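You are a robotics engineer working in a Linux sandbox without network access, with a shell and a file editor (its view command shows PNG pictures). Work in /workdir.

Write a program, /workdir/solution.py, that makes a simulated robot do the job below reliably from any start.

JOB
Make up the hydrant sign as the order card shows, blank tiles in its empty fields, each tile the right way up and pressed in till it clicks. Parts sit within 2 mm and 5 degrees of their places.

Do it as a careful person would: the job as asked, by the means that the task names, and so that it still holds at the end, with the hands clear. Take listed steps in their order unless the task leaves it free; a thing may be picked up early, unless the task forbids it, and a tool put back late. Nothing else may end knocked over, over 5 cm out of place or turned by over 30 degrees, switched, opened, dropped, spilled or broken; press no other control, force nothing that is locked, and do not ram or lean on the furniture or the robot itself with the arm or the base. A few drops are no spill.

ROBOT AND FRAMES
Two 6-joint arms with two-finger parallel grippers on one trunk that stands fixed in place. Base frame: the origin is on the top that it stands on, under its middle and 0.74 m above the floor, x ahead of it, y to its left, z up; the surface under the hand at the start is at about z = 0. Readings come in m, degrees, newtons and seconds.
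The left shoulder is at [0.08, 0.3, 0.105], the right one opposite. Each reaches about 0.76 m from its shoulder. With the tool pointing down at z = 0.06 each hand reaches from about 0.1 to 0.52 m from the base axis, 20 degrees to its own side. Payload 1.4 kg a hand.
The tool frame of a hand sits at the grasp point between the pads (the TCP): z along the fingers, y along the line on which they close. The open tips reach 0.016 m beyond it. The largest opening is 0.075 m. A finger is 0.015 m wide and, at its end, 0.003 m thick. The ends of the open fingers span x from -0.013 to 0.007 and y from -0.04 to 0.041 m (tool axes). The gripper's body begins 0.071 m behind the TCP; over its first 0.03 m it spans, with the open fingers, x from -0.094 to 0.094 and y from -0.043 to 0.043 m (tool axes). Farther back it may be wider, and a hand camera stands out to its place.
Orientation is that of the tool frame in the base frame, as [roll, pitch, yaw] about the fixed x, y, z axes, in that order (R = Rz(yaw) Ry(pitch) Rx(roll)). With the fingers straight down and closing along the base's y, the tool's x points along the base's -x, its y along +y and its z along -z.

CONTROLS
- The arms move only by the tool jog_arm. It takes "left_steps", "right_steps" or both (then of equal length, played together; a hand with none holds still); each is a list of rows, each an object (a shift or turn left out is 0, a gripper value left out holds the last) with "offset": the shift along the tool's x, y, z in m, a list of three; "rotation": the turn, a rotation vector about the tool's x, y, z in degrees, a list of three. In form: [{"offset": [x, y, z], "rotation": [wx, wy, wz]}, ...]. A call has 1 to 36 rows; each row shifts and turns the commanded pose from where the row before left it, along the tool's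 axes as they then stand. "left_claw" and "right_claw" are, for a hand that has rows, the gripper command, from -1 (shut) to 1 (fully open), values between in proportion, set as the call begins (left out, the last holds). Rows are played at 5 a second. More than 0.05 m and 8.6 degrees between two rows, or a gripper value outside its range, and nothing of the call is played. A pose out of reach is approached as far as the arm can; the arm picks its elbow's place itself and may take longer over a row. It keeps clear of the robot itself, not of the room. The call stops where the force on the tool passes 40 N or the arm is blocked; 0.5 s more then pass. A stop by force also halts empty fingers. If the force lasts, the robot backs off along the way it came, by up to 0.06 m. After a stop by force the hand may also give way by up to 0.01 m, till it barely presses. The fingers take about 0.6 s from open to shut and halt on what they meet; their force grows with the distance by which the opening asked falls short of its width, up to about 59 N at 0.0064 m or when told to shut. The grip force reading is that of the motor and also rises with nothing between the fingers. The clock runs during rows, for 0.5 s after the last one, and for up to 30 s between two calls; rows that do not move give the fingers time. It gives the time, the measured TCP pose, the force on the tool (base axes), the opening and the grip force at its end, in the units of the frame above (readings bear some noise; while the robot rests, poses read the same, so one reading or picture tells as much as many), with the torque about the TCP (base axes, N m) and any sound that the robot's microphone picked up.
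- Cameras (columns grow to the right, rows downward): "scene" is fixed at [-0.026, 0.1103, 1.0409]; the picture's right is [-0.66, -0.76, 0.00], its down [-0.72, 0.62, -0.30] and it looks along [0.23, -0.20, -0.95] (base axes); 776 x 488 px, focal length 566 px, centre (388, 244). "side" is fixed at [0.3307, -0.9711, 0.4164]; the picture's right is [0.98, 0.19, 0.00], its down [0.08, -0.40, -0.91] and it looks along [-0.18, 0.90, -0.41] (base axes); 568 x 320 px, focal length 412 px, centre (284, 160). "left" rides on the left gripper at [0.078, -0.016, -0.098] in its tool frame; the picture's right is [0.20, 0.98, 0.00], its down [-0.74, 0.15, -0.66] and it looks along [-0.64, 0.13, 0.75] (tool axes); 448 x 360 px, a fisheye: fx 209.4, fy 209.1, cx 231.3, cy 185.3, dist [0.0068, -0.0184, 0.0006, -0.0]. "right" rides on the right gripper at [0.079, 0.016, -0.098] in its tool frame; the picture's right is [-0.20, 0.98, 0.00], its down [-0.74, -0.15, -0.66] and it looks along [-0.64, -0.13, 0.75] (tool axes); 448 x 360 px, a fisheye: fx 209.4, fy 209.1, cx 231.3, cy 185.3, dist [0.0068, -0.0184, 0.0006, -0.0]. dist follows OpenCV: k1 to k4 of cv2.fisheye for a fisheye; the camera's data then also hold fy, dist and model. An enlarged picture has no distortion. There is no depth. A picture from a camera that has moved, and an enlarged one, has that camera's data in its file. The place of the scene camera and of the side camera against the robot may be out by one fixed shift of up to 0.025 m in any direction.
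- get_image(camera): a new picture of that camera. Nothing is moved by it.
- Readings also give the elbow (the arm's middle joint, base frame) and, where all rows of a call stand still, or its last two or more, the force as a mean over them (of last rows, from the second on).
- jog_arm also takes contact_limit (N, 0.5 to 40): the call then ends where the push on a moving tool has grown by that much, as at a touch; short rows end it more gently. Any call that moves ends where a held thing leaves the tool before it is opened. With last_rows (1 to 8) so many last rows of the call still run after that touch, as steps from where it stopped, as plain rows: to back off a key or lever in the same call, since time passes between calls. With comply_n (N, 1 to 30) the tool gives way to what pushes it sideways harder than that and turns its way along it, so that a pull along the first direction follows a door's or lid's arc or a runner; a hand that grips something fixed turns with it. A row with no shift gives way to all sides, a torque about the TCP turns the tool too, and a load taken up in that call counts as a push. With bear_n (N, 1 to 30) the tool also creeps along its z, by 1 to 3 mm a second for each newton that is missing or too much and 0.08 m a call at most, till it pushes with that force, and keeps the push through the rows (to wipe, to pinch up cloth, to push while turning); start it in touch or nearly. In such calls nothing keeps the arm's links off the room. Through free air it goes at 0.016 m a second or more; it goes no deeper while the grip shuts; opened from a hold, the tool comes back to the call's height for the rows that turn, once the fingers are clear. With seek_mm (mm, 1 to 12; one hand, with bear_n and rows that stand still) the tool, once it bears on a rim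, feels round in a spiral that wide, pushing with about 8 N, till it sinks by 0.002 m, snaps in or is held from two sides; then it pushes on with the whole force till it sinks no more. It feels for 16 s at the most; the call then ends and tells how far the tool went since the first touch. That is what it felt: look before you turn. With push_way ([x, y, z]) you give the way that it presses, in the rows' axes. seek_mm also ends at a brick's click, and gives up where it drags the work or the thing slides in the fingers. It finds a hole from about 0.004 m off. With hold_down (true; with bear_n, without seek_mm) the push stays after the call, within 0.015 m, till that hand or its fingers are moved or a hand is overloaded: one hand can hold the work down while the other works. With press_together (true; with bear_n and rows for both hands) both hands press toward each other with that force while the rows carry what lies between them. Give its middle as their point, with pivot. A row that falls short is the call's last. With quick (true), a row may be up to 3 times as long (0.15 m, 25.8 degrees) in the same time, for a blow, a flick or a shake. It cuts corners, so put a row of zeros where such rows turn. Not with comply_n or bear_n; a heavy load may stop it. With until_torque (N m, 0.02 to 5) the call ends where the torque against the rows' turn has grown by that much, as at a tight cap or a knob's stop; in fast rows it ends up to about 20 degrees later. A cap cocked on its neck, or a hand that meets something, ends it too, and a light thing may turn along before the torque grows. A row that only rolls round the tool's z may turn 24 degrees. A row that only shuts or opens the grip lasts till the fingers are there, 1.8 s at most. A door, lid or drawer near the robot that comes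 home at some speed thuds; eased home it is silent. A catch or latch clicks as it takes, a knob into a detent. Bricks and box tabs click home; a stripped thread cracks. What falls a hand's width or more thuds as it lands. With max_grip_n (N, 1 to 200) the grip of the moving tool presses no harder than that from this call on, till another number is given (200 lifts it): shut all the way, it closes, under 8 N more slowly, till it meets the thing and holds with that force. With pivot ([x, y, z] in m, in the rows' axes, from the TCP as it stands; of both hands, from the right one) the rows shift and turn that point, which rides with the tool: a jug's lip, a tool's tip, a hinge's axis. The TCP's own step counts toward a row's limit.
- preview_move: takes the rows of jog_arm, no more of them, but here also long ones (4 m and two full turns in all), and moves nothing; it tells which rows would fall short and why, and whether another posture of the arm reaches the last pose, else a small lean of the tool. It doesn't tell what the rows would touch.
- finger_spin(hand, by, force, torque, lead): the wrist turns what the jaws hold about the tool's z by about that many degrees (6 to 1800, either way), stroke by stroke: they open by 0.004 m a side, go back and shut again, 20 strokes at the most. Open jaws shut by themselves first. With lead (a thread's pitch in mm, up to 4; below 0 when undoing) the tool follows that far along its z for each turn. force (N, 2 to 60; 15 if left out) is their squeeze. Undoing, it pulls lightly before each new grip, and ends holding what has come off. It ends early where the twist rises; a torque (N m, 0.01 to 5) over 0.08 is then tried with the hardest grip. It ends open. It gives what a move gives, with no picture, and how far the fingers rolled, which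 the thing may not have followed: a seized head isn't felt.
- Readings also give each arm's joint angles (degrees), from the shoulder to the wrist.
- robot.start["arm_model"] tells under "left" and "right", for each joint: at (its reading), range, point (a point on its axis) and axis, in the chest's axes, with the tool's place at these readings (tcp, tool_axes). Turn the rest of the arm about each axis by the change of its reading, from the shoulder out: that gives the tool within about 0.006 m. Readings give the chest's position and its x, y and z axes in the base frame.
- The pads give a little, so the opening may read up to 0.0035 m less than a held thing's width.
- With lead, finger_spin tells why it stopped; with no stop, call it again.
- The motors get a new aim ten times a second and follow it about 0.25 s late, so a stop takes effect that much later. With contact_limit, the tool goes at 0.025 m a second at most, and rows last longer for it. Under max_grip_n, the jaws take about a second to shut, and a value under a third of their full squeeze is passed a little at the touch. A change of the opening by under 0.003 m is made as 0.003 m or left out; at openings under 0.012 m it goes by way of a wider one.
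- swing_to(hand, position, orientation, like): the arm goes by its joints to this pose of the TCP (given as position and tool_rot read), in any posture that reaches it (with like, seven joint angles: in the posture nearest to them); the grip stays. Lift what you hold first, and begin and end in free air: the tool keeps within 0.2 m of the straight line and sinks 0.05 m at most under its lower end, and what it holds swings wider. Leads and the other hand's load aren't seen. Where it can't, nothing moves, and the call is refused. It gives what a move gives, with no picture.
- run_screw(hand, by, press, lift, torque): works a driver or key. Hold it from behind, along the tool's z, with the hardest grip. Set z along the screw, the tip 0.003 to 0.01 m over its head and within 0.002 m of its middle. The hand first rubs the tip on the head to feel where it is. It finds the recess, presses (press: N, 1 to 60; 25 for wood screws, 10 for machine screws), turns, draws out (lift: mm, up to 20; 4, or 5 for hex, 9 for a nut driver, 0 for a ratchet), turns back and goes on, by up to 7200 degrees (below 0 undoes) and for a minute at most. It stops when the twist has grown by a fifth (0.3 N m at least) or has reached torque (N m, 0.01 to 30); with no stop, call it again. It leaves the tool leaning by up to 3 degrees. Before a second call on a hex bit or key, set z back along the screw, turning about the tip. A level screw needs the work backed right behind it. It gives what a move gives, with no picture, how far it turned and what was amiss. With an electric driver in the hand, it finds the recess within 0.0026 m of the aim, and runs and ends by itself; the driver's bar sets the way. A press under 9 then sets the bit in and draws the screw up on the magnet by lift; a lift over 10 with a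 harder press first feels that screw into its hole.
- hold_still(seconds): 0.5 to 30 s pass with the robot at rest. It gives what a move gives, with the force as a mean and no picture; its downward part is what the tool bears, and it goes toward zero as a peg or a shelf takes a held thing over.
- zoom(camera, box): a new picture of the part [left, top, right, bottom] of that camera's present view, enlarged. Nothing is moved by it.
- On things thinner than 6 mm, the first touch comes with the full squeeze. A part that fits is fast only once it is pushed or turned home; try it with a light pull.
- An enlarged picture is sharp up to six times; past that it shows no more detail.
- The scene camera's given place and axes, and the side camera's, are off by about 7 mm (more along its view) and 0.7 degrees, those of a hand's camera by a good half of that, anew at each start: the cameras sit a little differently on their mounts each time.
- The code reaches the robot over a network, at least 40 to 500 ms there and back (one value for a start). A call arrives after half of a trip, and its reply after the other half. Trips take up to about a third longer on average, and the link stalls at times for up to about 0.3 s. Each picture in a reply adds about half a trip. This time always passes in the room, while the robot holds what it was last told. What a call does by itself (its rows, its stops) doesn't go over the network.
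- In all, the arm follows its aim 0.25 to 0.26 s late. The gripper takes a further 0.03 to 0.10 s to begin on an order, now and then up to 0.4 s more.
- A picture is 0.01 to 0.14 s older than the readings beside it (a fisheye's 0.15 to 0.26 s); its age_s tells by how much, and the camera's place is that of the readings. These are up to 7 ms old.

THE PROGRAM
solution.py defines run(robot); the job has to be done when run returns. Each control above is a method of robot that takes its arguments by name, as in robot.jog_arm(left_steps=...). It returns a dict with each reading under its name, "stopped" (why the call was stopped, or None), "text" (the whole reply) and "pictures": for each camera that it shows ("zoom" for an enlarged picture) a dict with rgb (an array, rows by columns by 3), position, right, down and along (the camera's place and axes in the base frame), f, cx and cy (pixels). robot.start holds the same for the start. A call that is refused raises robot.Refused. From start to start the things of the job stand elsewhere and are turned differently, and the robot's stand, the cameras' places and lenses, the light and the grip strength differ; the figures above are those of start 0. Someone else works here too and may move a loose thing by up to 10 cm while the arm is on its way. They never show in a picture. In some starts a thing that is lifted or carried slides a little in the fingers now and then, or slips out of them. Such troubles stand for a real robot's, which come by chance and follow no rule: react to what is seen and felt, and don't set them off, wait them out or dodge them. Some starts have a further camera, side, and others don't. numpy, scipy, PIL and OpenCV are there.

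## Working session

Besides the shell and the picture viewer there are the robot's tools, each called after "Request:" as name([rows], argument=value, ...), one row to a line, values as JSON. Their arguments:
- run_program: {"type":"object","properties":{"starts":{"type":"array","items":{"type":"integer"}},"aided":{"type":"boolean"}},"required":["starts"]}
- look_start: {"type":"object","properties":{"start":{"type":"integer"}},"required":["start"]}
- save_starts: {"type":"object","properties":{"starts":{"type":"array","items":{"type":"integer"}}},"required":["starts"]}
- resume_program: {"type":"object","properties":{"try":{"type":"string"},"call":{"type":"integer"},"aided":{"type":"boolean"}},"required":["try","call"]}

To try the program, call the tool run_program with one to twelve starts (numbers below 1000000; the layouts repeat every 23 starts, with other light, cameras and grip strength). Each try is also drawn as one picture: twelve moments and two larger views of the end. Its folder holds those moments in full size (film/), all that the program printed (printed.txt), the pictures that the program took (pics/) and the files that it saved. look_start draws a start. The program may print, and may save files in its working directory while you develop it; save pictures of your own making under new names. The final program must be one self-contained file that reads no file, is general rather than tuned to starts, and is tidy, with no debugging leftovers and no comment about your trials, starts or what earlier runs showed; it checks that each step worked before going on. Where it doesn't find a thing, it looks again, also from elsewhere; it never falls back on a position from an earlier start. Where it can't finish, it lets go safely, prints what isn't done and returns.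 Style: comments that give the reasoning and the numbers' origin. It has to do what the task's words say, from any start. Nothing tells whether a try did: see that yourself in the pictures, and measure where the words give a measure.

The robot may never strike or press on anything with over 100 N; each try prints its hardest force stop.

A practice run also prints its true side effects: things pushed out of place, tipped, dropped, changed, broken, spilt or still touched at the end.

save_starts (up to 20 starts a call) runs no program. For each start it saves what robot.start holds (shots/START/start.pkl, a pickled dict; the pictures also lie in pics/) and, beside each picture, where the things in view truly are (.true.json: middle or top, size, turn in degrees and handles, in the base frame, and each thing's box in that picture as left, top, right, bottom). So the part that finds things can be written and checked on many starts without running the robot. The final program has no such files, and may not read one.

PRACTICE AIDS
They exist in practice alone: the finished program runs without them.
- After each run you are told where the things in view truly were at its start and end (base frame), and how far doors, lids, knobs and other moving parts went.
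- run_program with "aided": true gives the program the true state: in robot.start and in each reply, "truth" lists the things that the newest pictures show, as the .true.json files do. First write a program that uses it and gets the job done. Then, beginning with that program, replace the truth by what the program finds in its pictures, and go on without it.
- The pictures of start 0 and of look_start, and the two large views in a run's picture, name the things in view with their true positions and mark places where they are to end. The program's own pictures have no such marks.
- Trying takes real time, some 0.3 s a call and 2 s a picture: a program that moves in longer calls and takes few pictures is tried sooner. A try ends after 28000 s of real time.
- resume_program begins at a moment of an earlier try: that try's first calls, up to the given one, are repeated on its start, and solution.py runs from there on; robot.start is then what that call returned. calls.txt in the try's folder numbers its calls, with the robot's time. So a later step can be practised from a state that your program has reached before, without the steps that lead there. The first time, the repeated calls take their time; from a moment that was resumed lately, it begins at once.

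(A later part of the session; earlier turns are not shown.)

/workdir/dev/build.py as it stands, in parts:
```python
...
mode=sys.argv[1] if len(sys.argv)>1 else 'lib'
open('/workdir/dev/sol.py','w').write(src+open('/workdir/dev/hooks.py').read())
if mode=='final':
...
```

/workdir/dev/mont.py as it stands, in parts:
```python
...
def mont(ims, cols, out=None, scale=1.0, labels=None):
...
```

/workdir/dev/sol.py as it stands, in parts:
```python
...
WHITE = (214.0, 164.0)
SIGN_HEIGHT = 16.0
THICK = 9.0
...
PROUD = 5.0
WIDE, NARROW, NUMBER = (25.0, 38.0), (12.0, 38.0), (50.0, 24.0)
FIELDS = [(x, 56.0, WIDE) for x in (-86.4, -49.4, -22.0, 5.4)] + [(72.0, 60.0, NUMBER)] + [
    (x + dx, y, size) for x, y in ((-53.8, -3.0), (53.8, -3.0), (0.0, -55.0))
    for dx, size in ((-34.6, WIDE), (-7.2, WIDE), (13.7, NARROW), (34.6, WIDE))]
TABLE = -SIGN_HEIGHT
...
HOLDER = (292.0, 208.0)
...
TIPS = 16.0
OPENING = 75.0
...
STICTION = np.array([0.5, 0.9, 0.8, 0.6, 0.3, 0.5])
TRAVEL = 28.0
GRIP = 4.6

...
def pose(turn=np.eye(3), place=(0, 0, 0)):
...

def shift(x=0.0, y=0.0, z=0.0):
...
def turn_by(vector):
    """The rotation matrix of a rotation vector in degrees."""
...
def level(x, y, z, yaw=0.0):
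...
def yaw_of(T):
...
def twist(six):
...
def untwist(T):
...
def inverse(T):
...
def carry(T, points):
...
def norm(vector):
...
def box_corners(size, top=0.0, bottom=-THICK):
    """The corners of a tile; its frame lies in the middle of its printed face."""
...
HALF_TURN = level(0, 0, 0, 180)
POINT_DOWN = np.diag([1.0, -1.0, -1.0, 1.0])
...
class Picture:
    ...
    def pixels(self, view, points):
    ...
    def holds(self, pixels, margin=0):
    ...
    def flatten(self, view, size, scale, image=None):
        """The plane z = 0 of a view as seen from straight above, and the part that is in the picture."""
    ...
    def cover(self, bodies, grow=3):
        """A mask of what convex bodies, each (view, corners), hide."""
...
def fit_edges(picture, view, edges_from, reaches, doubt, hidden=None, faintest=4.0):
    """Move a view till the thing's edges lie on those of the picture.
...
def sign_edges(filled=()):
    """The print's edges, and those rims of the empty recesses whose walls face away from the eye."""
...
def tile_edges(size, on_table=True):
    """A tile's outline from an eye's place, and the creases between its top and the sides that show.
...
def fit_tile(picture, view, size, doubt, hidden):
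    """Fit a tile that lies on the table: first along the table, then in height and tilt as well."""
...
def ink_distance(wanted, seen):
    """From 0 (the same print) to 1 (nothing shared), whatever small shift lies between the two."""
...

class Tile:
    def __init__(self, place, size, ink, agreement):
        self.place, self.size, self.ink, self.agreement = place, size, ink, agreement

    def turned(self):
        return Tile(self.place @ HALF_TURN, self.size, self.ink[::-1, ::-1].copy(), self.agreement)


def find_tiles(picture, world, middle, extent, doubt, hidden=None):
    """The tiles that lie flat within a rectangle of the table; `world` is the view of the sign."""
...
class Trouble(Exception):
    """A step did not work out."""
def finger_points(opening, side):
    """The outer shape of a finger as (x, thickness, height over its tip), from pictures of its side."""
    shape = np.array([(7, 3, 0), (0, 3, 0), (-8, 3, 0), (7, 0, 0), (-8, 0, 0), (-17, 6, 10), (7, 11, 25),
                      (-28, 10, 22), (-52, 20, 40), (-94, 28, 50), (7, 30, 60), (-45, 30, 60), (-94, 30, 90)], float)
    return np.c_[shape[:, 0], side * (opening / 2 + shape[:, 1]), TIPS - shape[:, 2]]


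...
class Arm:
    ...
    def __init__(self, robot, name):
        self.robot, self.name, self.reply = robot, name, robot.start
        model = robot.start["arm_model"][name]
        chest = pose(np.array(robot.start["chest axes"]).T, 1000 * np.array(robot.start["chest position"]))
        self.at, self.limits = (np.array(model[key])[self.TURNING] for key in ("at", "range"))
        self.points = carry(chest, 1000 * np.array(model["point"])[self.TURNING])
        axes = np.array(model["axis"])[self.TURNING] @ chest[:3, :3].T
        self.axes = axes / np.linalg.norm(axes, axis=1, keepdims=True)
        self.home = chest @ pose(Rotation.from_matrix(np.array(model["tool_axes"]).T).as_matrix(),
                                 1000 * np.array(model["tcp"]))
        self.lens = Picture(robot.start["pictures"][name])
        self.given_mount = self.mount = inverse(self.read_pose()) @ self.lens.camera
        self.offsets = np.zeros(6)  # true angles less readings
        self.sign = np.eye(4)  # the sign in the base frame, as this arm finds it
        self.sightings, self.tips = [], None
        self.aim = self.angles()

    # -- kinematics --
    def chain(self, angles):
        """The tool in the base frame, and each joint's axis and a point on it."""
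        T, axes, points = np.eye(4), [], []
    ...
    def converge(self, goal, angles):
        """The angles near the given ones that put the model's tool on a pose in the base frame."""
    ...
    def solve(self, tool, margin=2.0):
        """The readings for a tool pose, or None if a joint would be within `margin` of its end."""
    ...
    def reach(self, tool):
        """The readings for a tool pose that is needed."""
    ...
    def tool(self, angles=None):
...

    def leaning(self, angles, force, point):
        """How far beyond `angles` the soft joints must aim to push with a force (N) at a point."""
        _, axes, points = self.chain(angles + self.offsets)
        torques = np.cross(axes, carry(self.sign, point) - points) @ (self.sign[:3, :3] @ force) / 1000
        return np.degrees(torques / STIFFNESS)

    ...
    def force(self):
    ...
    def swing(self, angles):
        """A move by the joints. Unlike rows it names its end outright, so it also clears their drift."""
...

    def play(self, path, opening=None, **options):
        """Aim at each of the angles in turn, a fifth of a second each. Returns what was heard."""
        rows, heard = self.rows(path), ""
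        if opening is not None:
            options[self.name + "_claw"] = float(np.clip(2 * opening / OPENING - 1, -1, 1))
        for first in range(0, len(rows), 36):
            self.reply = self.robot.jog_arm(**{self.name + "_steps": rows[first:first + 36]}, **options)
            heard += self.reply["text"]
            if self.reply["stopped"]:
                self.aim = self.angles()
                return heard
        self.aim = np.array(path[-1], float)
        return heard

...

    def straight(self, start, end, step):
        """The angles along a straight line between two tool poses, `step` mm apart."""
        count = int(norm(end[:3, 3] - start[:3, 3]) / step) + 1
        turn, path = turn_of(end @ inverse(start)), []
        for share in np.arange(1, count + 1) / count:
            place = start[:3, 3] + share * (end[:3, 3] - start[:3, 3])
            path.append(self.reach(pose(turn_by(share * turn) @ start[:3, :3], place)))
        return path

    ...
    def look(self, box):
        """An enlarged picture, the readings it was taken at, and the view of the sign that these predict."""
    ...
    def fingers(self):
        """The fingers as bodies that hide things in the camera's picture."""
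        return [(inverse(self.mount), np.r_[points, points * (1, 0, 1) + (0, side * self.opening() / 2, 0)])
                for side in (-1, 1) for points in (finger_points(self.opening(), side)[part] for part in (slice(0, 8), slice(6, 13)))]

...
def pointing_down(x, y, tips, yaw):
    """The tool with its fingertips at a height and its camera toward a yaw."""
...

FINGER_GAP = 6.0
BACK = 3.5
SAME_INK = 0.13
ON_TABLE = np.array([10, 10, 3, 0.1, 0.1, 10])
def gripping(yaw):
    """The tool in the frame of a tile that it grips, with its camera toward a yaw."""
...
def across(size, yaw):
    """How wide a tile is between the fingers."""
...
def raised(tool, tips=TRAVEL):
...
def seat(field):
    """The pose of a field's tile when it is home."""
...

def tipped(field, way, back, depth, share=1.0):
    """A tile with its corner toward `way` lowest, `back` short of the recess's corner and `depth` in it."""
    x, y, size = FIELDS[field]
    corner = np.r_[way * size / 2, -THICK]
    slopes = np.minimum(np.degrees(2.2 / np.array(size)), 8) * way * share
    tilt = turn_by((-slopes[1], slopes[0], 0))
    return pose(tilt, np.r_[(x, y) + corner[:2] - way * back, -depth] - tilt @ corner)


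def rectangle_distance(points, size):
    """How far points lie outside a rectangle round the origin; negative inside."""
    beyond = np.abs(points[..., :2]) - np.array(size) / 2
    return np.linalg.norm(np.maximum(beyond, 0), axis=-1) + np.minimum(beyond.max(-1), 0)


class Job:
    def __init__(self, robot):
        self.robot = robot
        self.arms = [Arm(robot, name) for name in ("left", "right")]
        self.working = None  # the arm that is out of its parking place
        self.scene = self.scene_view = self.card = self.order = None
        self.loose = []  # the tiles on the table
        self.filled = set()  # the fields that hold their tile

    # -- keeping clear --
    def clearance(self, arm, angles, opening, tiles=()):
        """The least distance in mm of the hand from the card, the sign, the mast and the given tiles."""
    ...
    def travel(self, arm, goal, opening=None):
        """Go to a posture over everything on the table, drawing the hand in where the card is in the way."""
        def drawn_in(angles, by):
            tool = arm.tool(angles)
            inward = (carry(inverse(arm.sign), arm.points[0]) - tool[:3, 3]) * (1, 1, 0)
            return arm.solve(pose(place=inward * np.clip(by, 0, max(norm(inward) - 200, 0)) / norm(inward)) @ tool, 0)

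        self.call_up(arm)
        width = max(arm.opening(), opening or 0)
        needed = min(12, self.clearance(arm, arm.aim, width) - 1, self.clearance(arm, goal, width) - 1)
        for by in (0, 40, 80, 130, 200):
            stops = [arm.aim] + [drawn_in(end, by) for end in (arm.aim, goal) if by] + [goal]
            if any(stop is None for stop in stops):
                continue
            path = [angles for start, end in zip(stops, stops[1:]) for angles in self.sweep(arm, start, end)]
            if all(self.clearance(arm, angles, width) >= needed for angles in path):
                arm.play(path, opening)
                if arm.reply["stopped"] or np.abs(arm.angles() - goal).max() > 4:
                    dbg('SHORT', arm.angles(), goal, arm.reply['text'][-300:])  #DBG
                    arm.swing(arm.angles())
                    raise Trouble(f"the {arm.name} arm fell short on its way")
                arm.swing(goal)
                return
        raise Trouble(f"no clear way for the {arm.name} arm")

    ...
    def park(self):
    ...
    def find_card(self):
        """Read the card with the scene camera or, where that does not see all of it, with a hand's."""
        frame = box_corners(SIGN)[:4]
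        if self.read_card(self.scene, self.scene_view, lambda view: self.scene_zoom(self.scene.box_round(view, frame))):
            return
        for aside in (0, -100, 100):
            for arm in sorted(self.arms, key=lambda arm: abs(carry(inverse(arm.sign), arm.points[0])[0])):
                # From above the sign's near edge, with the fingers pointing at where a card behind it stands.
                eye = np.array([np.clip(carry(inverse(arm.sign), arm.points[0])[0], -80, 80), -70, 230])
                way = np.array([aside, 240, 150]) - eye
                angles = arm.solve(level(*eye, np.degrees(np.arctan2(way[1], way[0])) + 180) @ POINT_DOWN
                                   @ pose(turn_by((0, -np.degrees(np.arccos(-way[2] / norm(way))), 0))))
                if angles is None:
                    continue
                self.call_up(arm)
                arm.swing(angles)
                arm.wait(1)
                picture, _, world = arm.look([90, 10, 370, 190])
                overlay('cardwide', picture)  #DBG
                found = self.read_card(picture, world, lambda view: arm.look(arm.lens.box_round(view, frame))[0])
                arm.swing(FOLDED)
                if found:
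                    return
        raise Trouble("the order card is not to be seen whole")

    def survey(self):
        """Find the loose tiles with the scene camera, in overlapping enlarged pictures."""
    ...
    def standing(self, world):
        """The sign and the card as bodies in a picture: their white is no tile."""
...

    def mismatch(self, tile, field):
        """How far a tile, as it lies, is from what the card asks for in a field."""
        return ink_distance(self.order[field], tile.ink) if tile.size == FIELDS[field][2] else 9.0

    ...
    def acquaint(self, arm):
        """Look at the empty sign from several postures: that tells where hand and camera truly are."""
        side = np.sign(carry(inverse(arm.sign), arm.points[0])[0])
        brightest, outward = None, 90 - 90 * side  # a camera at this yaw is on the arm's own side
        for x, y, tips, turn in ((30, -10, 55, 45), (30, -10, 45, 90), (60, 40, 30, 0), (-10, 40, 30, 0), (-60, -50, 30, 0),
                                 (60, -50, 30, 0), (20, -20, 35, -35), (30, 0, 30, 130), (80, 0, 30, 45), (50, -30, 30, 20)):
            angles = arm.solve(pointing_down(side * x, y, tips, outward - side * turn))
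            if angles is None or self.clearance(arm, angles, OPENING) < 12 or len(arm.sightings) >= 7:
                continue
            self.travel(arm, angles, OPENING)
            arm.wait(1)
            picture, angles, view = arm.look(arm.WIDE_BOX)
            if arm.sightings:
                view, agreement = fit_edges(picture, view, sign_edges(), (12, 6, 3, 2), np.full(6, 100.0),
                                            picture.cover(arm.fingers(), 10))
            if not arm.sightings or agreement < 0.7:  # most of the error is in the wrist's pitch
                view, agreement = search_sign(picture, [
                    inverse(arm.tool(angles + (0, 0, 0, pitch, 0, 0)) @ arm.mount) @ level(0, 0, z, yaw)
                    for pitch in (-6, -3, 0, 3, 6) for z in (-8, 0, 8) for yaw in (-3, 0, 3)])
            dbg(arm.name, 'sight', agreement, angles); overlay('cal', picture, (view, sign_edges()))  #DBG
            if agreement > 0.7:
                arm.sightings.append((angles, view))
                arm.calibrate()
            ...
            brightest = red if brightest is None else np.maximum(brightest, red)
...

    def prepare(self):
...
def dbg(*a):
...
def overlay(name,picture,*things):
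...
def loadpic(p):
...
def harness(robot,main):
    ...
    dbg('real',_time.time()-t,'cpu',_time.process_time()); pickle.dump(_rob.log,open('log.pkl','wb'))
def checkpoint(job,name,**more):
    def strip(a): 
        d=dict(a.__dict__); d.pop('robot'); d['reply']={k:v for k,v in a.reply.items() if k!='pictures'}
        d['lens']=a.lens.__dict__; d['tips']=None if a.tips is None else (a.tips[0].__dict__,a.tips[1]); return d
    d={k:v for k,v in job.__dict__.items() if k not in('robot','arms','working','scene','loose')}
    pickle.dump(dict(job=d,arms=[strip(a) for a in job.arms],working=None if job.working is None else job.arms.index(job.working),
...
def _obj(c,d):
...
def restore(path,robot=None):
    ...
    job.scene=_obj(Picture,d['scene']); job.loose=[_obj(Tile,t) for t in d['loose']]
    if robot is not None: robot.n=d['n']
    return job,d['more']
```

```bash
cd /workdir && cat runs/016_start3/out.txt | cut -c1-400; tail -5 runs/016_start3/printed.txt | cut -c1-300; python3 dev/mont.py view/a.png 4 0.9 $(ls runs/016_start3/o*.jpg | head -18)
```

```text
[133 185s] closed 1.0 tips [ 0.93 -1.79 14.33] tile 0.7 [-0.12  0.25  5.7  -0.04  0.   -0.08] F [-0.21  0.04 -0.71] 0]]
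[135 188s] near 1.0 tips [-0.62 -0.63  8.29] tile 0.63 [-0.12  0.25  5.72 -0.04  0.   -0.08] F [-0.79  1.01  0.6 ] 0]]
[137 190s] press4 0.99 tips [-0.91 -0.39  6.59] tile 0.65 [-0.11  0.25  5.59 -0.03  0.02 -0.07] F [-2.31  1.27  6.56] 0.0, 1.0]]
[139 192s] press8 1.0 tips [-0.87 -0.43  6.55] tile 0.63 [-0.08  0.23  5.54 -0.04  0.02 -0.07] F [-0.01 -0.22  7.94] 0.0, 1.0]]
[141 194s] press12 1.0 tips [-0.85 -0.43  6.5 ] tile 0.63 [-0.09  0.22  5.43 -0.02  0.02 -0.02] F [-0.56 -0.23 12.81] 0.0, 1.0]]
[143 196s] press16 1.0 tips [-0.84 -0.45  6.46] tile 0.61 [-0.05  0.22  5.44 -0.01  0.02 -0.02] F [-0.15 -0.19 15.4 ] 0.0, 1.0]]
[145 198s] press20 0.99 tips [-0.84 -0.45  6.39] tile 0.63 [-0.06  0.22  5.36 -0.01  0.03 -0.02] F [-0.46  0.36 19.06] 0.0, 1.0]]
[147 200s] press24 1.0 tips [-0.8  -0.47  6.33] tile 0.61 [-0.03  0.2   5.27 -0.04  0.05 -0.05] F [-0.13 -0.32 21.7 ] 0.0, 1.0]]
[148 202s]    * jog_arm {'heard': 'snap'}
[149 202s] press28 0.99 tips [-1.16 -0.71  5.35] tile 0.56 [-0.28  0.02  4.47 -0.03 -0.02 -0.  ] F [ 0.63 -0.4  24.75] 0.0, 1.0]] | heard: snap
[151 204s] press32 1.0 tips [-1.12 -0.7   5.35] tile 0.55 [-0.21  0.02  4.55 -0.02 -0.03 -0.01] F [ 0.57 -0.69 28.14] 0.0, 1.0]]
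[153 206s] press36 0.24 tips [ 0.97 -2.56 -8.08] tile 0.1 [-0.01 -0.03  5.7  -0.03 -0.01 -0.04] F [ 0.28 -0.18 30.32] 0.0, 1.0]]
[155 208s] up 1.0 tips [-2.27 -5.58 21.03] tile 0.68 [-0.18 -0.14  4.69 -0.02 -0.08 -0.01] F [ 0.89 -0.51  0.1 ] 0]]
[155 208s] real 24.5 cpu 0.87
```

View /workdir/view/a.png

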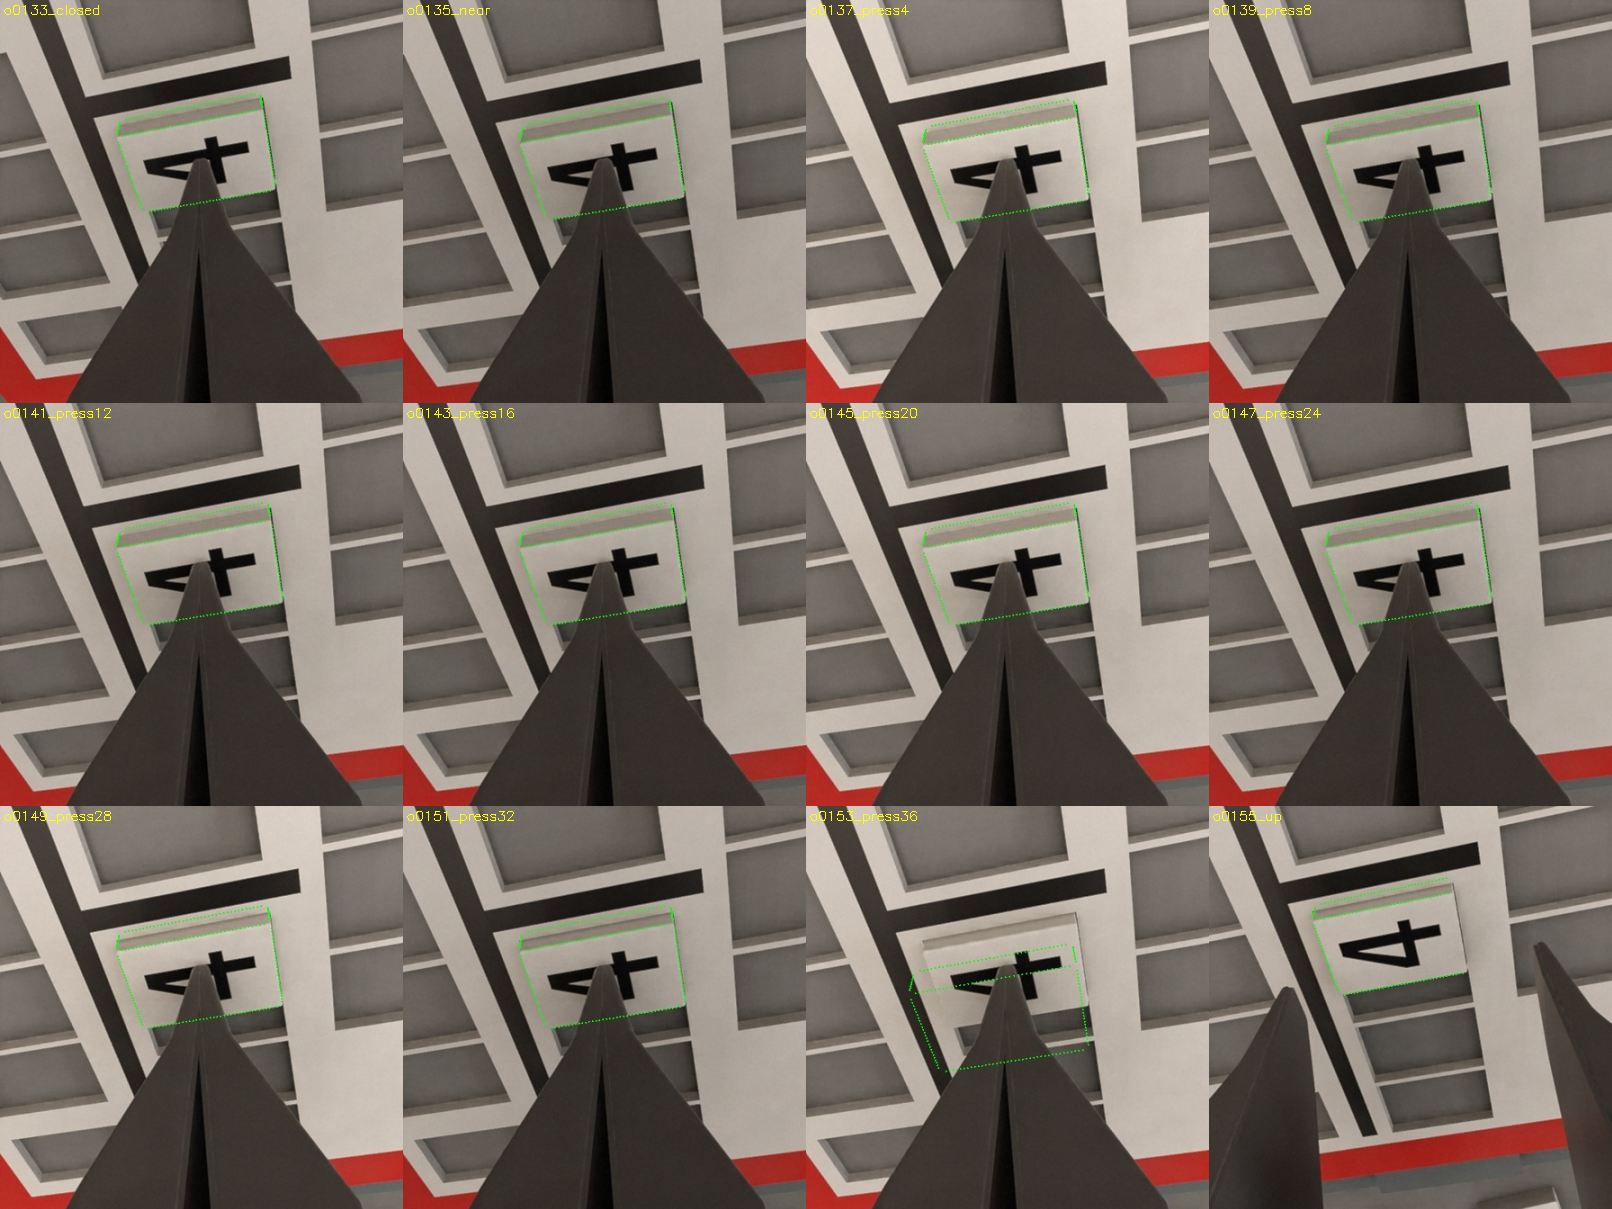

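```bash
cd /workdir && cat > dev/a3.py <<'E'
from sol import *
from mont import mont
import glob,json
job,m=restore('/workdir/runs/015_start3/c0143_taken.pkl')
arm=job.arms[1]
fs=sorted(glob.glob('runs/015_start3/pics/*_zoom.json'))
ims=[]
for f in fs:
    p=loadpic(f[:-5])
    if p.width!=448: continue
    angles=arm.converge(p.camera@inverse(arm.given_mount),np.array([25,0,120,50,90,-50.]))
    if angles is None: continue
    world=inverse(arm.tool(angles)@arm.mount)
    for place in (level(238,8.4,-7,1.7),level(240.5,-80,-7,-27.6)):
        if not p.holds(p.pixels(world@place,box_corners(WIDE))).all(): continue
        v,ag=fit_tile(p,world@place,WIDE,ON_TABLE,None)
        if ag<0.7: continue
        face,_=p.flatten(v,(29,42),10); ims.append(face.astype(np.uint8))
        ink=face[40:-40,40:-40]<0.5*np.percentile(face,80)
        r,c=np.nonzero(ink)
        print(f[-14:],round(ag,2),'rows',np.round((np.percentile(r,[.3,99.7])+40.5)/10-21,2),'cols',np.round((np.percentile(c,[.3,99.7])+40.5)/10-14.5,2),'centroid',round((r.mean()+40.5)/10-21,2),round((c.mean()+40.5)/10-14.5,2))
a=ims[-2]; ims=[ims[0],ims[1],a,a[::-1,::-1].copy()]+[cv2.resize((255*(1-job.order[k])).astype(np.uint8),None,fx=5,fy=5,interpolation=cv2.INTER_CUBIC) for k in (0,3)]
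mont(ims,6,'view/a.png')
E
python3 dev/a3.py
```

```text
/114_zoom.json 1.0 rows [-13.95  13.45] cols [-6.95  7.15] centroid -0.43 0.56
/117_zoom.json 0.79 rows [-14.05  13.55] cols [-7.05  7.15] centroid -0.42 0.45
/119_zoom.json 0.79 rows [-14.05  13.55] cols [-7.15  7.15] centroid -0.4 0.41
/121_zoom.json 0.79 rows [-14.05  13.55] cols [-7.05  7.15] centroid -0.41 0.45
/124_zoom.json 0.79 rows [-14.05  13.55] cols [-7.15  7.15] centroid -0.4 0.42
/126_zoom.json 0.79 rows [-14.05  13.55] cols [-7.05  7.15] centroid -0.42 0.45
/128_zoom.json 0.79 rows [-14.05  13.55] cols [-7.15  7.15] centroid -0.39 0.42
/162_zoom.json 1.0 rows [-13.95  13.55] cols [-7.45  7.15] centroid -0.24 -0.16
/165_zoom.json 0.79 rows [-14.15  13.65] cols [-7.65  7.05] centroid -0.25 -0.31
/167_zoom.json 0.79 rows [-14.15  13.75] cols [-7.75  7.05] centroid -0.21 -0.36
```

View /workdir/view/a.png

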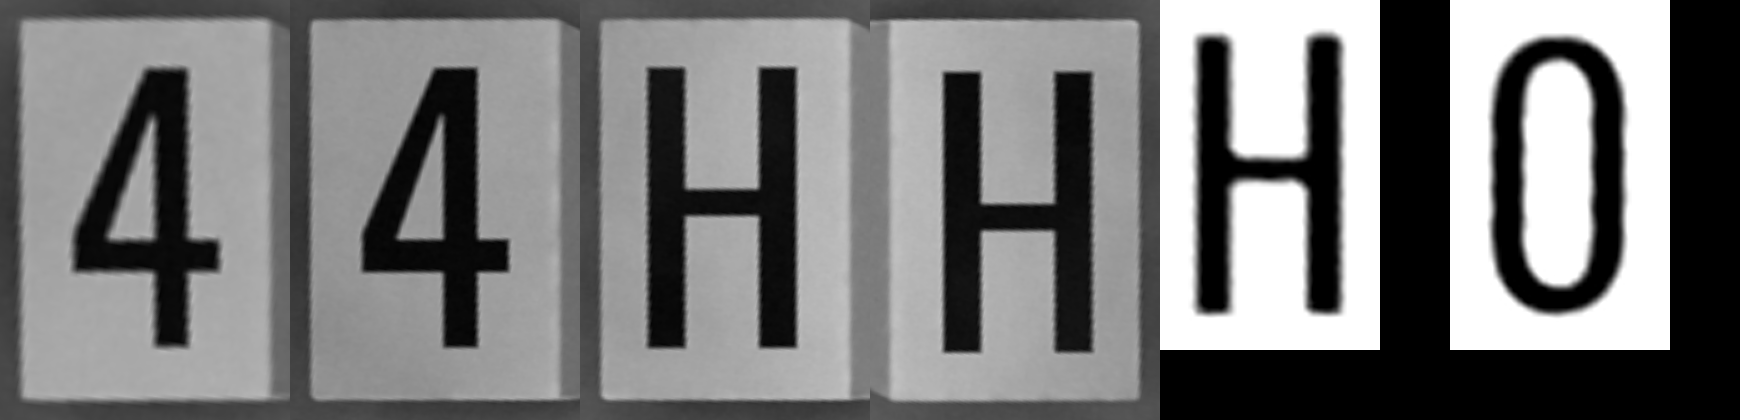

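```bash
cd /workdir && python3 - <<'E'
p='src/00_head.py'; s=open(p).read()
s=s.replace("GRIP = 4.6","GRIP = 4.9").replace("SIGN_HEIGHT = 16.0","SIGN_HEIGHT = 16.3")
open(p,'w').write(s)

p='src/20_vision.py'; s=open(p).read()
s=s.replace('''class Tile:
    def __init__(self, place, size, ink, agreement):
        self.place, self.size, self.ink, self.agreement = place, size, ink, agreement

    def turned(self):
        return Tile(self.place @ HALF_TURN, self.size, self.ink[::-1, ::-1].copy(), self.agreement)
''','''def ink_rise(picture, view, size):
    """How far the middle between a print's top and foot lies above the middle of its tile."""
    face, _ = picture.flatten(view, np.subtract(size, 4), 20)
    rows = np.flatnonzero((face < 0.55 * np.percentile(face, 80)).sum(1) > 20)
    return (len(face) - 1 - rows[0] - rows[-1]) / 40 if len(rows) else 0.0


class Tile:
    def __init__(self, place, size, ink, agreement):
        self.place, self.size, self.ink, self.agreement = place, size, ink, agreement
        self.rise = 0.0  # known only from close by

    def turn(self):
        """Take the other end for its top."""
        self.place, self.ink, self.rise = self.place @ HALF_TURN, self.ink[::-1, ::-1].copy(), -self.rise
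''')
open(p,'w').write(s)

p='src/30_arm.py'; s=open(p).read()
s=s.replace("""    shape = np.array([(7, 3, 0), (0, 3, 0), (-8, 3, 0), (7, 0, 0), (-8, 0, 0), (-17, 6, 10), (7, 11, 25),
                      (-28, 10, 22), (-52, 20, 40), (-94, 28, 50), (7, 30, 60), (-45, 30, 60), (-94, 30, 90)], float)
""","""    shape = np.array([(7, 3, 0), (0, 3, 0), (-8, 3, 0), (7, 0, 0), (-8, 0, 0), (-12, 4, 4), (-17, 6, 10), (7, 11, 25),
                      (-28, 10, 22), (-52, 20, 40), (-94, 28, 50), (7, 30, 60), (-45, 30, 60), (-94, 30, 90)], float)
""").replace("(slice(0, 8), slice(6, 13))","(slice(0, 9), slice(7, 14))")
s=s.replace('''        self.aim = self.angles()

    # -- kinematics --''','''        self.aim = self.angles()
        self.lags = 0.6 * np.array([-STICTION, STICTION])  # how far each joint trails, going down and going up
        self.heard = ""

    # -- kinematics --''')
a=s.index("    def play("); b=s.index("    def straight(")
s=s[:a]+'''    def play(self, path, opening=None):
        """Aim at each of the angles in turn, a fifth of a second each."""
        rows = self.rows(path)
        claw = {} if opening is None else {self.name + "_claw": float(np.clip(2 * opening / OPENING - 1, -1, 1))}
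        for first in range(0, len(rows), 36):
            self.reply = self.robot.jog_arm(**{self.name + "_steps": rows[first:first + 36]}, **claw)
            self.heard += str(self.reply.get("heard") or "")
            if self.reply["stopped"]:
                self.swing(self.angles())
                return False
        self.aim = np.array(path[-1], float)
        return True

    def wait(self, rows, opening=None):
        self.play([self.aim] * rows, opening)

    def creep(self, goal, opening=None):
        """Go to a posture close by, each joint aiming beyond it by as much as its friction holds it back."""
        now = self.angles()
        move, joints = goal - now, np.arange(6)
        way = (move > 0).astype(int)
        lag = self.lags[way, joints] * (np.abs(move) > 0.08)
        count = int(np.clip(np.abs(move)[:3].max() / 0.4, 2, 12))
        self.play(list(np.linspace(now, goal, count + 1)[1:] + lag) + [goal + lag] * 2, opening)
        trailing = np.clip(self.aim - self.angles(), -1.5 * STICTION, 1.5 * STICTION)
        self.lags[way, joints] += 0.4 * (trailing - lag) * (np.abs(move) > 0.5)
        dbg('creep', now, 'move', goal - now, 'used', lag, 'lag', self.aim - self.angles(), 'miss', untwist(inverse(self.tool(goal)) @ self.tool()))  #DBG

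'''+s[b:]
open(p,'w').write(s)

p='src/40_job.py'; s=open(p).read()
s=s.replace("FINGER_GAP = 6.0","FINGER_GAP = 5.5")
s=s.replace('''        self.filled = set()  # the fields that hold their tile
''','''        self.filled = set()  # the fields that hold their tile
        self.carried = None  # the tile in the working hand, its pose in the tool's frame, and the grip's yaw
        self.failed = []  # the grips that did not work out
''')
s=s.replace('''                arm.play(path, opening)
                if arm.reply["stopped"] or np.abs(arm.angles() - goal).max() > 4:''','''                if not arm.play(path, opening) or np.abs(arm.angles() - goal).max() > 4:''')
s=s.replace('''def rectangle_distance(''','''def pointing_at(place, target):
    """The tool at a place with its fingers toward a target and its camera above them."""
    way = np.subtract(target, place)
    return (level(*place, np.degrees(np.arctan2(way[1], way[0])) + 180) @ POINT_DOWN
            @ pose(turn_by((0, -np.degrees(np.arccos(-way[2] / norm(way))), 0))))


def rectangle_distance(''')
a=s.index("                eye = np.array([np.clip(carry"); b=s.index("                if angles is None:\n                    continue\n                self.call_up")
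s=s[:a]+'''                angles = arm.solve(pointing_at((np.clip(arm.foot()[0], -80, 80), -70, 230), (aside, 240, 150)))
'''+s[b:]
s=s.replace("abs(carry(inverse(arm.sign), arm.points[0])[0])","abs(arm.foot()[0])").replace("(carry(inverse(arm.sign), arm.points[0]) - tool[:3, 3])","(arm.foot() - tool[:3, 3])")
a=s.index("    def mismatch("); b=s.index("            self.travel(arm, angles, OPENING)")
s=s[:a]+'''    def fields_for(self, tile):
        """The fields that a tile belongs in, each with the turn that sets it the right way up."""
        distances = {(field, turn): ink_distance(self.order[field], ink)
                     for field in range(len(FIELDS)) if FIELDS[field][2] == tile.size
                     for turn, ink in ((0, tile.ink), (180, tile.ink[::-1, ::-1].copy()))}
        limit = min(min(distances.values()) + 0.05, SAME_INK)
        fits = [fit for fit, distance in distances.items() if distance < limit]
        # H and 0 read the same upside down, but like all characters they are printed 0.2 mm above the middle.
        return [(field, turn) for field, turn in fits
                if (field, 180 - turn) not in fits or tile.rise * (90 - turn) >= 0]

    # -- getting to know an arm --
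    def viewpoints(self, arm):
        """Tool poses over the sign and, for an arm that does not reach it, some that look at it from afar."""
        side = np.sign(arm.foot()[0])
        outward = 90 - 90 * side  # a camera at this yaw is on the arm's own side
        for x, y, tips, turn in ((30, -10, 55, 45), (30, -10, 45, 90), (60, 40, 30, 0), (-10, 40, 30, 0), (-60, -50, 30, 0),
                                 (60, -50, 30, 0), (20, -20, 35, -35), (30, 0, 30, 130), (80, 0, 30, 45), (50, -30, 30, 20)):
            yield pointing_down(side * x, y, tips, outward - side * turn)
        for out, height, spin in ((420, 110, 0), (470, 70, 30), (470, 70, -30), (350, 120, 0), (500, 60, 0), (420, 80, 40),
                                  (420, 80, -40)):
            place = np.r_[arm.foot()[:2] * (1 - out / norm(arm.foot()[:2])), height]
            # The camera sees between the fingertips at 32 degrees to the fingers.
            yield pointing_at(place, (0, 0, 0)) @ level(0, 0, 0, spin) @ pose(turn_by((0, 32, 0)))

    def acquaint(self, arm):
        """Look at the empty sign from several postures: that tells where hand and camera truly are."""
        brightest = None
        for tool in self.viewpoints(arm):
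            angles = arm.solve(tool)
            if angles is None or self.clearance(arm, angles, OPENING) < 12 or len(arm.sightings) >= 7:
                continue
'''+s[b:]
open(p,'w').write(s)
p='src/30_arm.py'; s=open(p).read()
s=s.replace('''    def leaning(''','''    def foot(self):
        """Where the arm stands."""
        return carry(inverse(self.sign), self.points[0])

    def leaning(''')
open(p,'w').write(s)
E
cat > src/50_handle.py <<'E'

    # -- taking a tile --
    def behold(self, arm, tile, yaw):
        """Bring the hand over a tile and renew what is known of it and of the tiles round it."""
        self.travel(arm, arm.reach(raised(tile.place @ gripping(yaw))), across(tile.size, yaw) + 2 * FINGER_GAP)
        arm.wait(1)
        picture, _, world = arm.look([140, 60, 320, 230])
        found = find_tiles(picture, world, tile.place[:2, 3], (240, 240), ON_TABLE,
                           picture.cover(arm.fingers() + self.standing(world), 4))
        overlay('tiles', picture, *[(world @ t.place, tile_edges(t.size)) for t in found])  #DBG
        for seen in found:
            if abs(yaw_of(inverse(tile.place) @ seen.place)) > 90:
                seen.turn()
            off = untwist(inverse(tile.place) @ seen.place)
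            if seen.size == tile.size and norm(off[:2]) < 15 and abs(off[5]) < 20:
                dbg('seen', seen.agreement, off, ink_distance(tile.ink, seen.ink), 'rise', ink_rise(picture, world @ seen.place, tile.size))  #DBG
                tile.ink = seen.ink
                if yaw % 180 == 0:  # from its side, a tile's two ends look alike
                    tile.rise = ink_rise(picture, world @ seen.place, tile.size)
                return seen.place
        raise Trouble("a tile is not where it was seen")

    def take(self, arm, tile, place, yaw):
        """Grip a tile by the upper half of two sides and lift it."""
        grip, height = gripping(yaw), 0.0
        for _ in range(11):
            arm.creep(arm.reach(shift(z=height) @ place @ grip))
            picture, _, world = arm.look(arm.NEAR_BOX)
            view, agreement = fit_tile(picture, world @ place, tile.size, ON_TABLE, picture.cover(arm.fingers(), 4))
            overlay('near', picture, (view, tile_edges(tile.size)))  #DBG
            if agreement < 0.45:
                raise Trouble("a tile has gone from under the hand")
            place, held = inverse(world) @ view, arm.mount @ view
            off = untwist(inverse(grip @ held))
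            dbg('near', height, agreement, 'place', untwist(place), 'off', off)  #DBG
            if np.abs(off[:2]).max() < 2.5 and abs(off[2]) < 1.2 and np.abs(off[3:5]).max() < 2:
                break
            height = 10.0 - height  # small moves stick and jump, so each try is a new descent
        else:
            raise Trouble("the fingers do not settle beside a tile")
        arm.wait(4, 0)
        # The fingers square the tile up between them; along them it stays as it lay.
        self.loose.remove(tile)
        self.carried = tile, twist(untwist(held @ grip) * (1, 0, 1, 0, 1, 0)) @ inverse(grip), yaw
        arm.play(arm.straight(arm.tool(), raised(arm.tool()), 8) + [arm.reach(raised(arm.tool()))])
        self.check_grip(arm, arm.look(arm.NEAR_BOX)[0])

    def check_grip(self, arm, picture):
        """See that the tile is in the hand as it was. Returns its pose in the tool's frame."""
        tile, held, yaw = self.carried
        if not self.holding(arm):
            raise Trouble("a tile has slipped from the fingers")
        view, agreement = fit_edges(picture, inverse(arm.mount) @ held, tile_edges(tile.size, False), (8, 5, 3, 2),
                                    np.array([0.3, 0.1, 0.3, 0.2, 0.5, 0.2]), picture.cover(arm.fingers(), 7))
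        moved = untwist(inverse(held) @ arm.mount @ view)
        dbg('held', agreement, arm.opening(), untwist(POINT_DOWN @ arm.mount @ view), 'moved', moved)  #DBG
        overlay('held', picture, (view, tile_edges(tile.size, False)))  #DBG
        self.carried = tile, arm.mount @ view, yaw
        if agreement < 0.4 or norm(moved[:3]) > 1.5 or norm(moved[3:]) > 3:
            raise Trouble("a tile has shifted in the fingers")
        return arm.mount @ view

    def holding(self, arm):
        """The pads give by about a millimetre."""
        return self.carried is not None and abs(arm.opening() + 1 - across(self.carried[0].size, self.carried[2])) < 2.5

    def let_go(self, arm):
        """Open the fingers a little, with no strain left in the arm to drag the tile, and rise."""
        arm.play([arm.angles()] * 2)
        arm.wait(2, arm.opening() + 9)
        self.carried = None
        arm.creep(arm.reach(shift(z=12) @ arm.tool()))

    def put(self, arm, place):
        """Lay the carried tile on the table."""
        tile, held, _ = self.carried
        tool = place @ inverse(held)
        self.travel(arm, arm.reach(raised(tool)))
        if not self.holding(arm):
            raise Trouble("a tile has slipped from the fingers")
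        low = arm.reach(tool)
        arm.play(arm.straight(arm.tool(), tool, 4) + [low + arm.leaning(low, np.array([0, 0, -4.0]), place[:3, 3])] * 3)
        lies = arm.tool() @ held
        dbg('put', untwist(inverse(place) @ lies), arm.force())  #DBG
        tile.place = level(*lies[:2, 3], TABLE + THICK, yaw_of(lies))
        self.let_go(arm)
        self.loose.append(tile)

    # -- setting a tile in its field --
    def locate(self, arm):
        """The tool's true pose over the sign, what turns true poses into the arm's own, and the picture."""
        picture, angles, world = arm.look(arm.NEAR_BOX)
        bodies = [(inverse(arm.mount) @ self.carried[1], box_corners(self.carried[0].size))] if self.carried else []
        view, agreement = world, 0.0
        for rise in (0, 3, 6):  # under load the arm bends, and the hand is higher than the motors tell
            guess = world @ shift(z=-rise)
            tiles = [(guess @ seat(field), box_corners(np.add(FIELDS[field][2], 3), 1.5, -PROUD)) for field in self.filled]
            view, agreement = fit_edges(picture, guess, sign_edges(self.filled), (14, 8, 4, 2, 2), np.array([10, 10, 10, 1, 1, 1]),
                                        picture.cover(arm.fingers() + bodies + tiles, 4))
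            if agreement > 0.75:
                break
        overlay('locate', picture, (view, sign_edges(self.filled)))  #DBG
        tool = inverse(arm.mount @ view)
        dbg('locate', agreement, rise, untwist(inverse(tool) @ arm.tool(angles)), 'F', arm.force())  #DBG
        if agreement <= 0.75:
            raise Trouble("the hand's camera does not make out the sign")
        return tool, arm.tool(angles) @ inverse(tool), picture

    def insert(self, arm, field, turn):
        """Dip the carried tile's corner into its recess, slide it into the recess's corner, and level it."""
        upright = level(0, 0, 0, turn)
        held, drift = self.carried[1] @ upright, np.eye(4)
        way = np.array([-1 if field - 1 in self.filled and touching(field - 1, field) else 1, 1])

        def aim(place, push=(0, 0), down=0.0):
            angles = arm.reach(drift @ place @ inverse(held))
            return angles + arm.leaning(angles, np.r_[way * push, -down], carry(drift @ place, (0, 0, -THICK)))

        self.travel(arm, arm.reach(raised(tipped(field, way, BACK, 0) @ inverse(held))))
        for _ in range(4):
            for _ in range(4):
                if not self.holding(arm):
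                    raise Trouble("a tile has slipped from the fingers")
                arm.creep(aim(tipped(field, way, BACK, -7)))
                tool, drift, picture = self.locate(arm)
                held = self.check_grip(arm, picture) @ upright
                off = untwist(inverse(tipped(field, way, BACK, -7)) @ tool @ held)
                dbg('hover', off)  #DBG
                if np.abs(off[:2]).max() < 2:
                    break
            path = [aim(tipped(field, way, BACK, depth), down=down) for depth, down in ((-5, 1), (-3, 1), (-1, 2), (1, 3), (1.5, 3))]
            path += [aim(tipped(field, way, (BACK, 0), 2), (0, push), 3) for push in (2, 4, 6, 6)]
            path += [aim(tipped(field, way, 0, 2), push, 3) for push in ((2, 5), (4, 3), (6, 1), (6, 1), (4, 4), (1, 6), (1, 6))]
            path += [aim(tipped(field, way, 0, 2 + share, 1 - share), (2, 2), 4 + 2 * share) for share in (0.25, 0.5, 0.75, 1, 1)]
            arm.play(path)
            off = untwist(inverse(seat(field)) @ self.locate(arm)[0] @ held)
            dbg('flat', field, off)  #DBG
            if np.abs(off[:2]).max() < 1.3 and off[2] < 2.4:
                self.let_go(arm)
                return drift
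            way = way * (1, -1)
        raise Trouble("a tile does not go into its recess")

    def press(self, arm, field, drift):
        """Press a tile home with the tips of the shut fingers, harder by steps till it snaps."""
        x, y, _ = FIELDS[field]
        yaw = 180 * round(yaw_of(arm.tool()) / 180)

        def aim(tips, down=0.0):
            tool = drift @ pointing_down(x, y, tips, yaw)
            angles = arm.reach(tool)
            return angles + arm.leaning(angles, np.array([0, 0, -down]), carry(tool, (0, 0, TIPS)))

        self.filled.add(field)
        arm.play([aim(PROUD + 10)] * 3 + [aim(PROUD + 7), aim(PROUD + 4, 1), aim(PROUD + 2, 3)] + [aim(PROUD + 1, 4)] * 2, 0)
        tips = carry(self.locate(arm)[0], (0, 0, TIPS)) - (x, y, PROUD)
        dbg('touch', tips)  #DBG
        for down in (12, 20, 26, 32, 38, 44, 50, 56):
            if "snap" in arm.heard or not arm.play([aim(PROUD, down - 3)] + [aim(PROUD, down)] * 2):
                break
            dbg('press', down, arm.force())  #DBG
        arm.play([aim(PROUD, down / 2), aim(PROUD), aim(PROUD + 10), aim(TRAVEL), aim(TRAVEL)])
        if "snap" not in arm.heard:
            self.filled.remove(field)
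            raise Trouble("a tile does not snap in")
E
cat > src/60_plan.py <<'E'

    # -- what to do next --
    def open_fields(self):
        """The fields that may be filled now.

        A tile needs room on one side to slide in, and the fingers are wider than a narrow tile: so the
        narrow fields come before their neighbours, and no empty field is left between two tiles.
        """
        def may_wait(other, field):
            beyond = 2 * other - field
            return FIELDS[other][2] != NARROW and not (beyond in self.filled and touching(other, beyond))

        return [field for field in range(len(FIELDS)) if field not in self.filled and all(
            may_wait(other, field) for other in (field - 1, field + 1) if touching(field, other) and other not in self.filled)]

    def can_grip(self, arm, tile, place, yaw, room):
        """Whether an arm gets its open fingers round a tile at a place with that much room to spare."""
        tool = place @ gripping(yaw)
        if any(other is arm and norm(untwist(inverse(tried) @ tool)) < 8 for other, tried in self.failed):
            return False
        others = [other for other in self.loose if other is not tile and norm(other.place[:2, 3] - place[:2, 3]) < 90]
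        opening = across(tile.size, yaw) + 2 * FINGER_GAP
        return all(angles is not None and self.clearance(arm, angles, opening, others) > room
                   for angles in (arm.solve(stop, 3) for stop in (tool, raised(tool))))

    def can_set(self, arm, field, yaw):
        """Whether an arm reaches a field with some way to spare, for leaning on its tile."""
        if (arm.name, field, yaw) not in self.reached:
            tool = seat(field) @ gripping(yaw)
            outward = (tool[:3, 3] - arm.foot()) * (1, 1, 0)
            stops = [arm.solve(pose(place=15 * outward / norm(outward)) @ stop, 6) for stop in (tool, raised(tool))]
            self.reached[arm.name, field, yaw] = len(arm.sightings) >= 3 and all(angles is not None for angles in stops)
        return self.reached[arm.name, field, yaw]

    def ways_in(self, tile, place, fits, room):
        """How a tile at a place can be taken straight to one of the fields: arm, yaw, field and turn."""
        return ((arm, yaw, field, turn) for arm in self.by_turn() for yaw in (0, 180) for field, turn in fits
                if self.can_set(arm, field, (yaw + turn) % 360) and self.can_grip(arm, tile, place, yaw, room))

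    def by_turn(self):
        return sorted(self.arms, key=lambda arm: arm is not self.working)

    def free_places(self, tile, near):
        """Places on the table where a tile would lie well apart from all else, the nearest first."""
        base = inverse(self.arms[0].sign)
        spots = carry(base, [(x, y, 0) for x in range(130, 460, 20) for y in range(-460, 461, 20)])[:, :2]
        free = rectangle_distance(spots, HOLDER) > 40
        for other in self.loose:
            free &= (other is tile) | (np.linalg.norm(spots - other.place[:2, 3], axis=1) > 62)
        for arm in self.arms:
            free &= np.linalg.norm(spots - arm.foot()[:2], axis=1) > 190
        return sorted(spots[free], key=lambda spot: norm(spot - near[:2]))

    def relay(self, arm, tile, fits, room):
        """A grip for this arm and a place to lay a tile from where it can be taken to one of the fields."""
        yaws = [yaw for yaw in (0, 180, 90, 270) if self.can_grip(arm, tile, tile.place, yaw, room)]
        setters = [other for other in self.arms if any(self.can_set(other, field, yaw) for field, _ in fits for yaw in (0, 180))]
        for spot in self.free_places(tile, tile.place[:3, 3]) if yaws and setters else []:
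            if norm(spot - arm.foot()[:2]) > 470 or min(norm(spot - other.foot()[:2]) for other in setters) > 470:
                continue
            for turn in (0, 180, 45, -45, 135, -135, 90, -90):
                place = level(*spot, TABLE + THICK, turn)
                yaw = next((yaw for yaw in yaws if self.can_grip(arm, tile, place, yaw, 8)), None)
                if yaw is not None and all(any(self.ways_in(tile, place @ level(0, 0, 0, off), fits, 8)) for off in (-10, 10)):
                    return yaw, place
        return None

    def plan(self):
        """The next move: arm, tile, the grip's yaw, and a field with the tile's turn or else a place."""
        now = self.open_fields()
        due = [(tile, [fit for fit in self.fields_for(tile) if fit[0] in now]) for tile in self.loose]
        due = [(tile, fits) for tile, fits in due if fits]
        for room in (3, 1, -1):
            ways = [(tile, fits, list(self.ways_in(tile, tile.place, fits, room))) for tile, fits in due]
            direct = {field for _, _, options in ways for _, _, field, _ in options}
            for arm in self.by_turn():
                for tile, _, options in ways:
                    for other, yaw, field, turn in options:
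                        if other is arm:
                            return arm, tile, yaw, (field, turn)
                for tile, fits, options in ways:
                    move = None if options or direct.issuperset(field for field, _ in fits) else self.relay(arm, tile, fits, room)
                    if move:
                        return arm, tile, *move
        raise Trouble("no tile for an open field is in reach")

    def step(self):
        arm, tile, yaw, goal = self.plan()
        dbg('PLAN', arm.name, tile.size, untwist(tile.place), yaw, goal if isinstance(goal, tuple) else untwist(goal))  #DBG
        fits = self.fields_for(tile)
        place = self.behold(arm, tile, yaw)
        if self.fields_for(tile) != fits and not (isinstance(goal, tuple) and goal in self.fields_for(tile)):
            return  # from close by it is another tile, or the other way up
        try:
            self.take(arm, tile, place, yaw)
        except Trouble:
            raise
        if isinstance(goal, tuple):
            arm.heard = ""
            self.press(arm, goal[0], self.insert(arm, *goal))
            checkpoint(self, f'set{len(self.filled)}')  #DBG
        else:
            self.put(arm, goal)

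    def recover(self):
        """Lay down what is in the hand, and look at the table anew."""
        arm = self.working
        if arm is not None:
            arm.play(arm.straight(arm.tool(), raised(arm.tool(), max(TRAVEL, arm.tool()[2, 3] - TIPS)), 6))
            if self.holding(arm):
                tile, _, yaw = self.carried
                places = (level(*spot, TABLE + THICK, turn) for spot in self.free_places(tile, arm.tool()[:3, 3])
                          for turn in (0, 180, 90, -90))
                self.put(arm, next(place for place in places if self.can_grip(arm, tile, place, yaw, 8)))
        self.carried = None
        self.survey()

    def make_up(self):
        troubles = 0
        while len(self.filled) < len(FIELDS) and troubles < 6:
            try:
                self.step()
            except Trouble as trouble:
                dbg('TROUBLE', trouble); checkpoint(self, 'trouble')  #DBG
                troubles += 1
                self.recover()
        self.park()
E
python3 - <<'E'
p='/workdir/src/40_job.py'; s=open(p).read()
s=s.replace('''def tipped(''','''def touching(field, other):
    """Whether only a rib lies between two fields."""
    return 0 <= other < len(FIELDS) and 0 <= field < len(FIELDS) and norm(np.subtract(FIELDS[field][:2], FIELDS[other][:2])) < 30


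def tipped(''')
s=s.replace('''        self.failed = []''','''        self.reached = {}  # which arm gets to which field with which grip
        self.failed = []''')
open(p,'w').write(s)
p='/workdir/dev/hooks.py'; s=open(p).read()
s=s.replace("not in('robot','arms','working','scene','loose')}","not in('robot','arms','working','scene','loose','carried','failed')}; d['failed']=[]; d['carried']=None if job.carried is None else (job.carried[0].__dict__,)+job.carried[1:]")
s=s.replace("    if robot is not None: robot.n","    if job.__dict__.get('carried'): job.carried=(_obj(Tile,job.carried[0]),)+job.carried[1:]\n    if robot is not None: robot.n")
s=s.replace("def checkpoint(job,name,**more):\n","def checkpoint(job,name,**more):\n    if not _out: return\n")
open(p,'w').write(s)
E
cat > dev/xall.py <<'E'
def main(robot):
    job=Job(robot); job.prepare(); checkpoint(job,'prep')
    dbg('loose',len(job.loose),[job.fields_for(t) for t in job.loose])
    job.make_up()
    dbg('FILLED',len(job.filled)); print('filled',len(job.filled))
def run(robot): harness(robot,main)
E
python3 dev/build.py dev/xall.py
cat > dev/dry.py <<'E'
from sol import *
import sys,time
def dry(job):
    n=0;t0=time.time();sw=0;log=[]
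    while len(job.filled)<17:
        try: arm,tile,yaw,goal=job.plan()
        except Trouble as e: log.append(str(e)+str(job.open_fields())); break
        sw+=job.working is not arm; job.working=arm
        if isinstance(goal,tuple): job.filled.add(goal[0]); job.loose.remove(tile); log.append(f'{arm.name[0]}{goal[0]}')
        else: log.append(f'{arm.name[0]}[{tile.place[0,3]:.0f},{tile.place[1,3]:.0f}>{goal[0,3]:.0f},{goal[1,3]:.0f} g{yaw}]'); tile.place=goal
        n+=1
        if n>40: break
    print(' '.join(log),'switches',sw,'cpu',round(time.time()-t0,1))
for f in sys.argv[1:]:
    job,_=restore(f)
    job.__dict__.update(reached={},failed=[],carried=None)
    for t in job.loose: t.rise=0; t.place[2,3]=TABLE+THICK
    dry(job)
E
python3 dev/dry.py runs/010_start3/c0089_prep.pkl
```

```text
r11 r7 r10 r8 r[-173,-127>-138,-152 g90] r3 r[183,132>181,129 g270] r2 r[239,-79>102,-151 g90] r[288,99>281,89 g180] r4 l9 l13 l1 l0 l6 r[357,78>102,-151 g0] l5 no tile for an open field is in reach[12] switches 3 cpu 4.0
```

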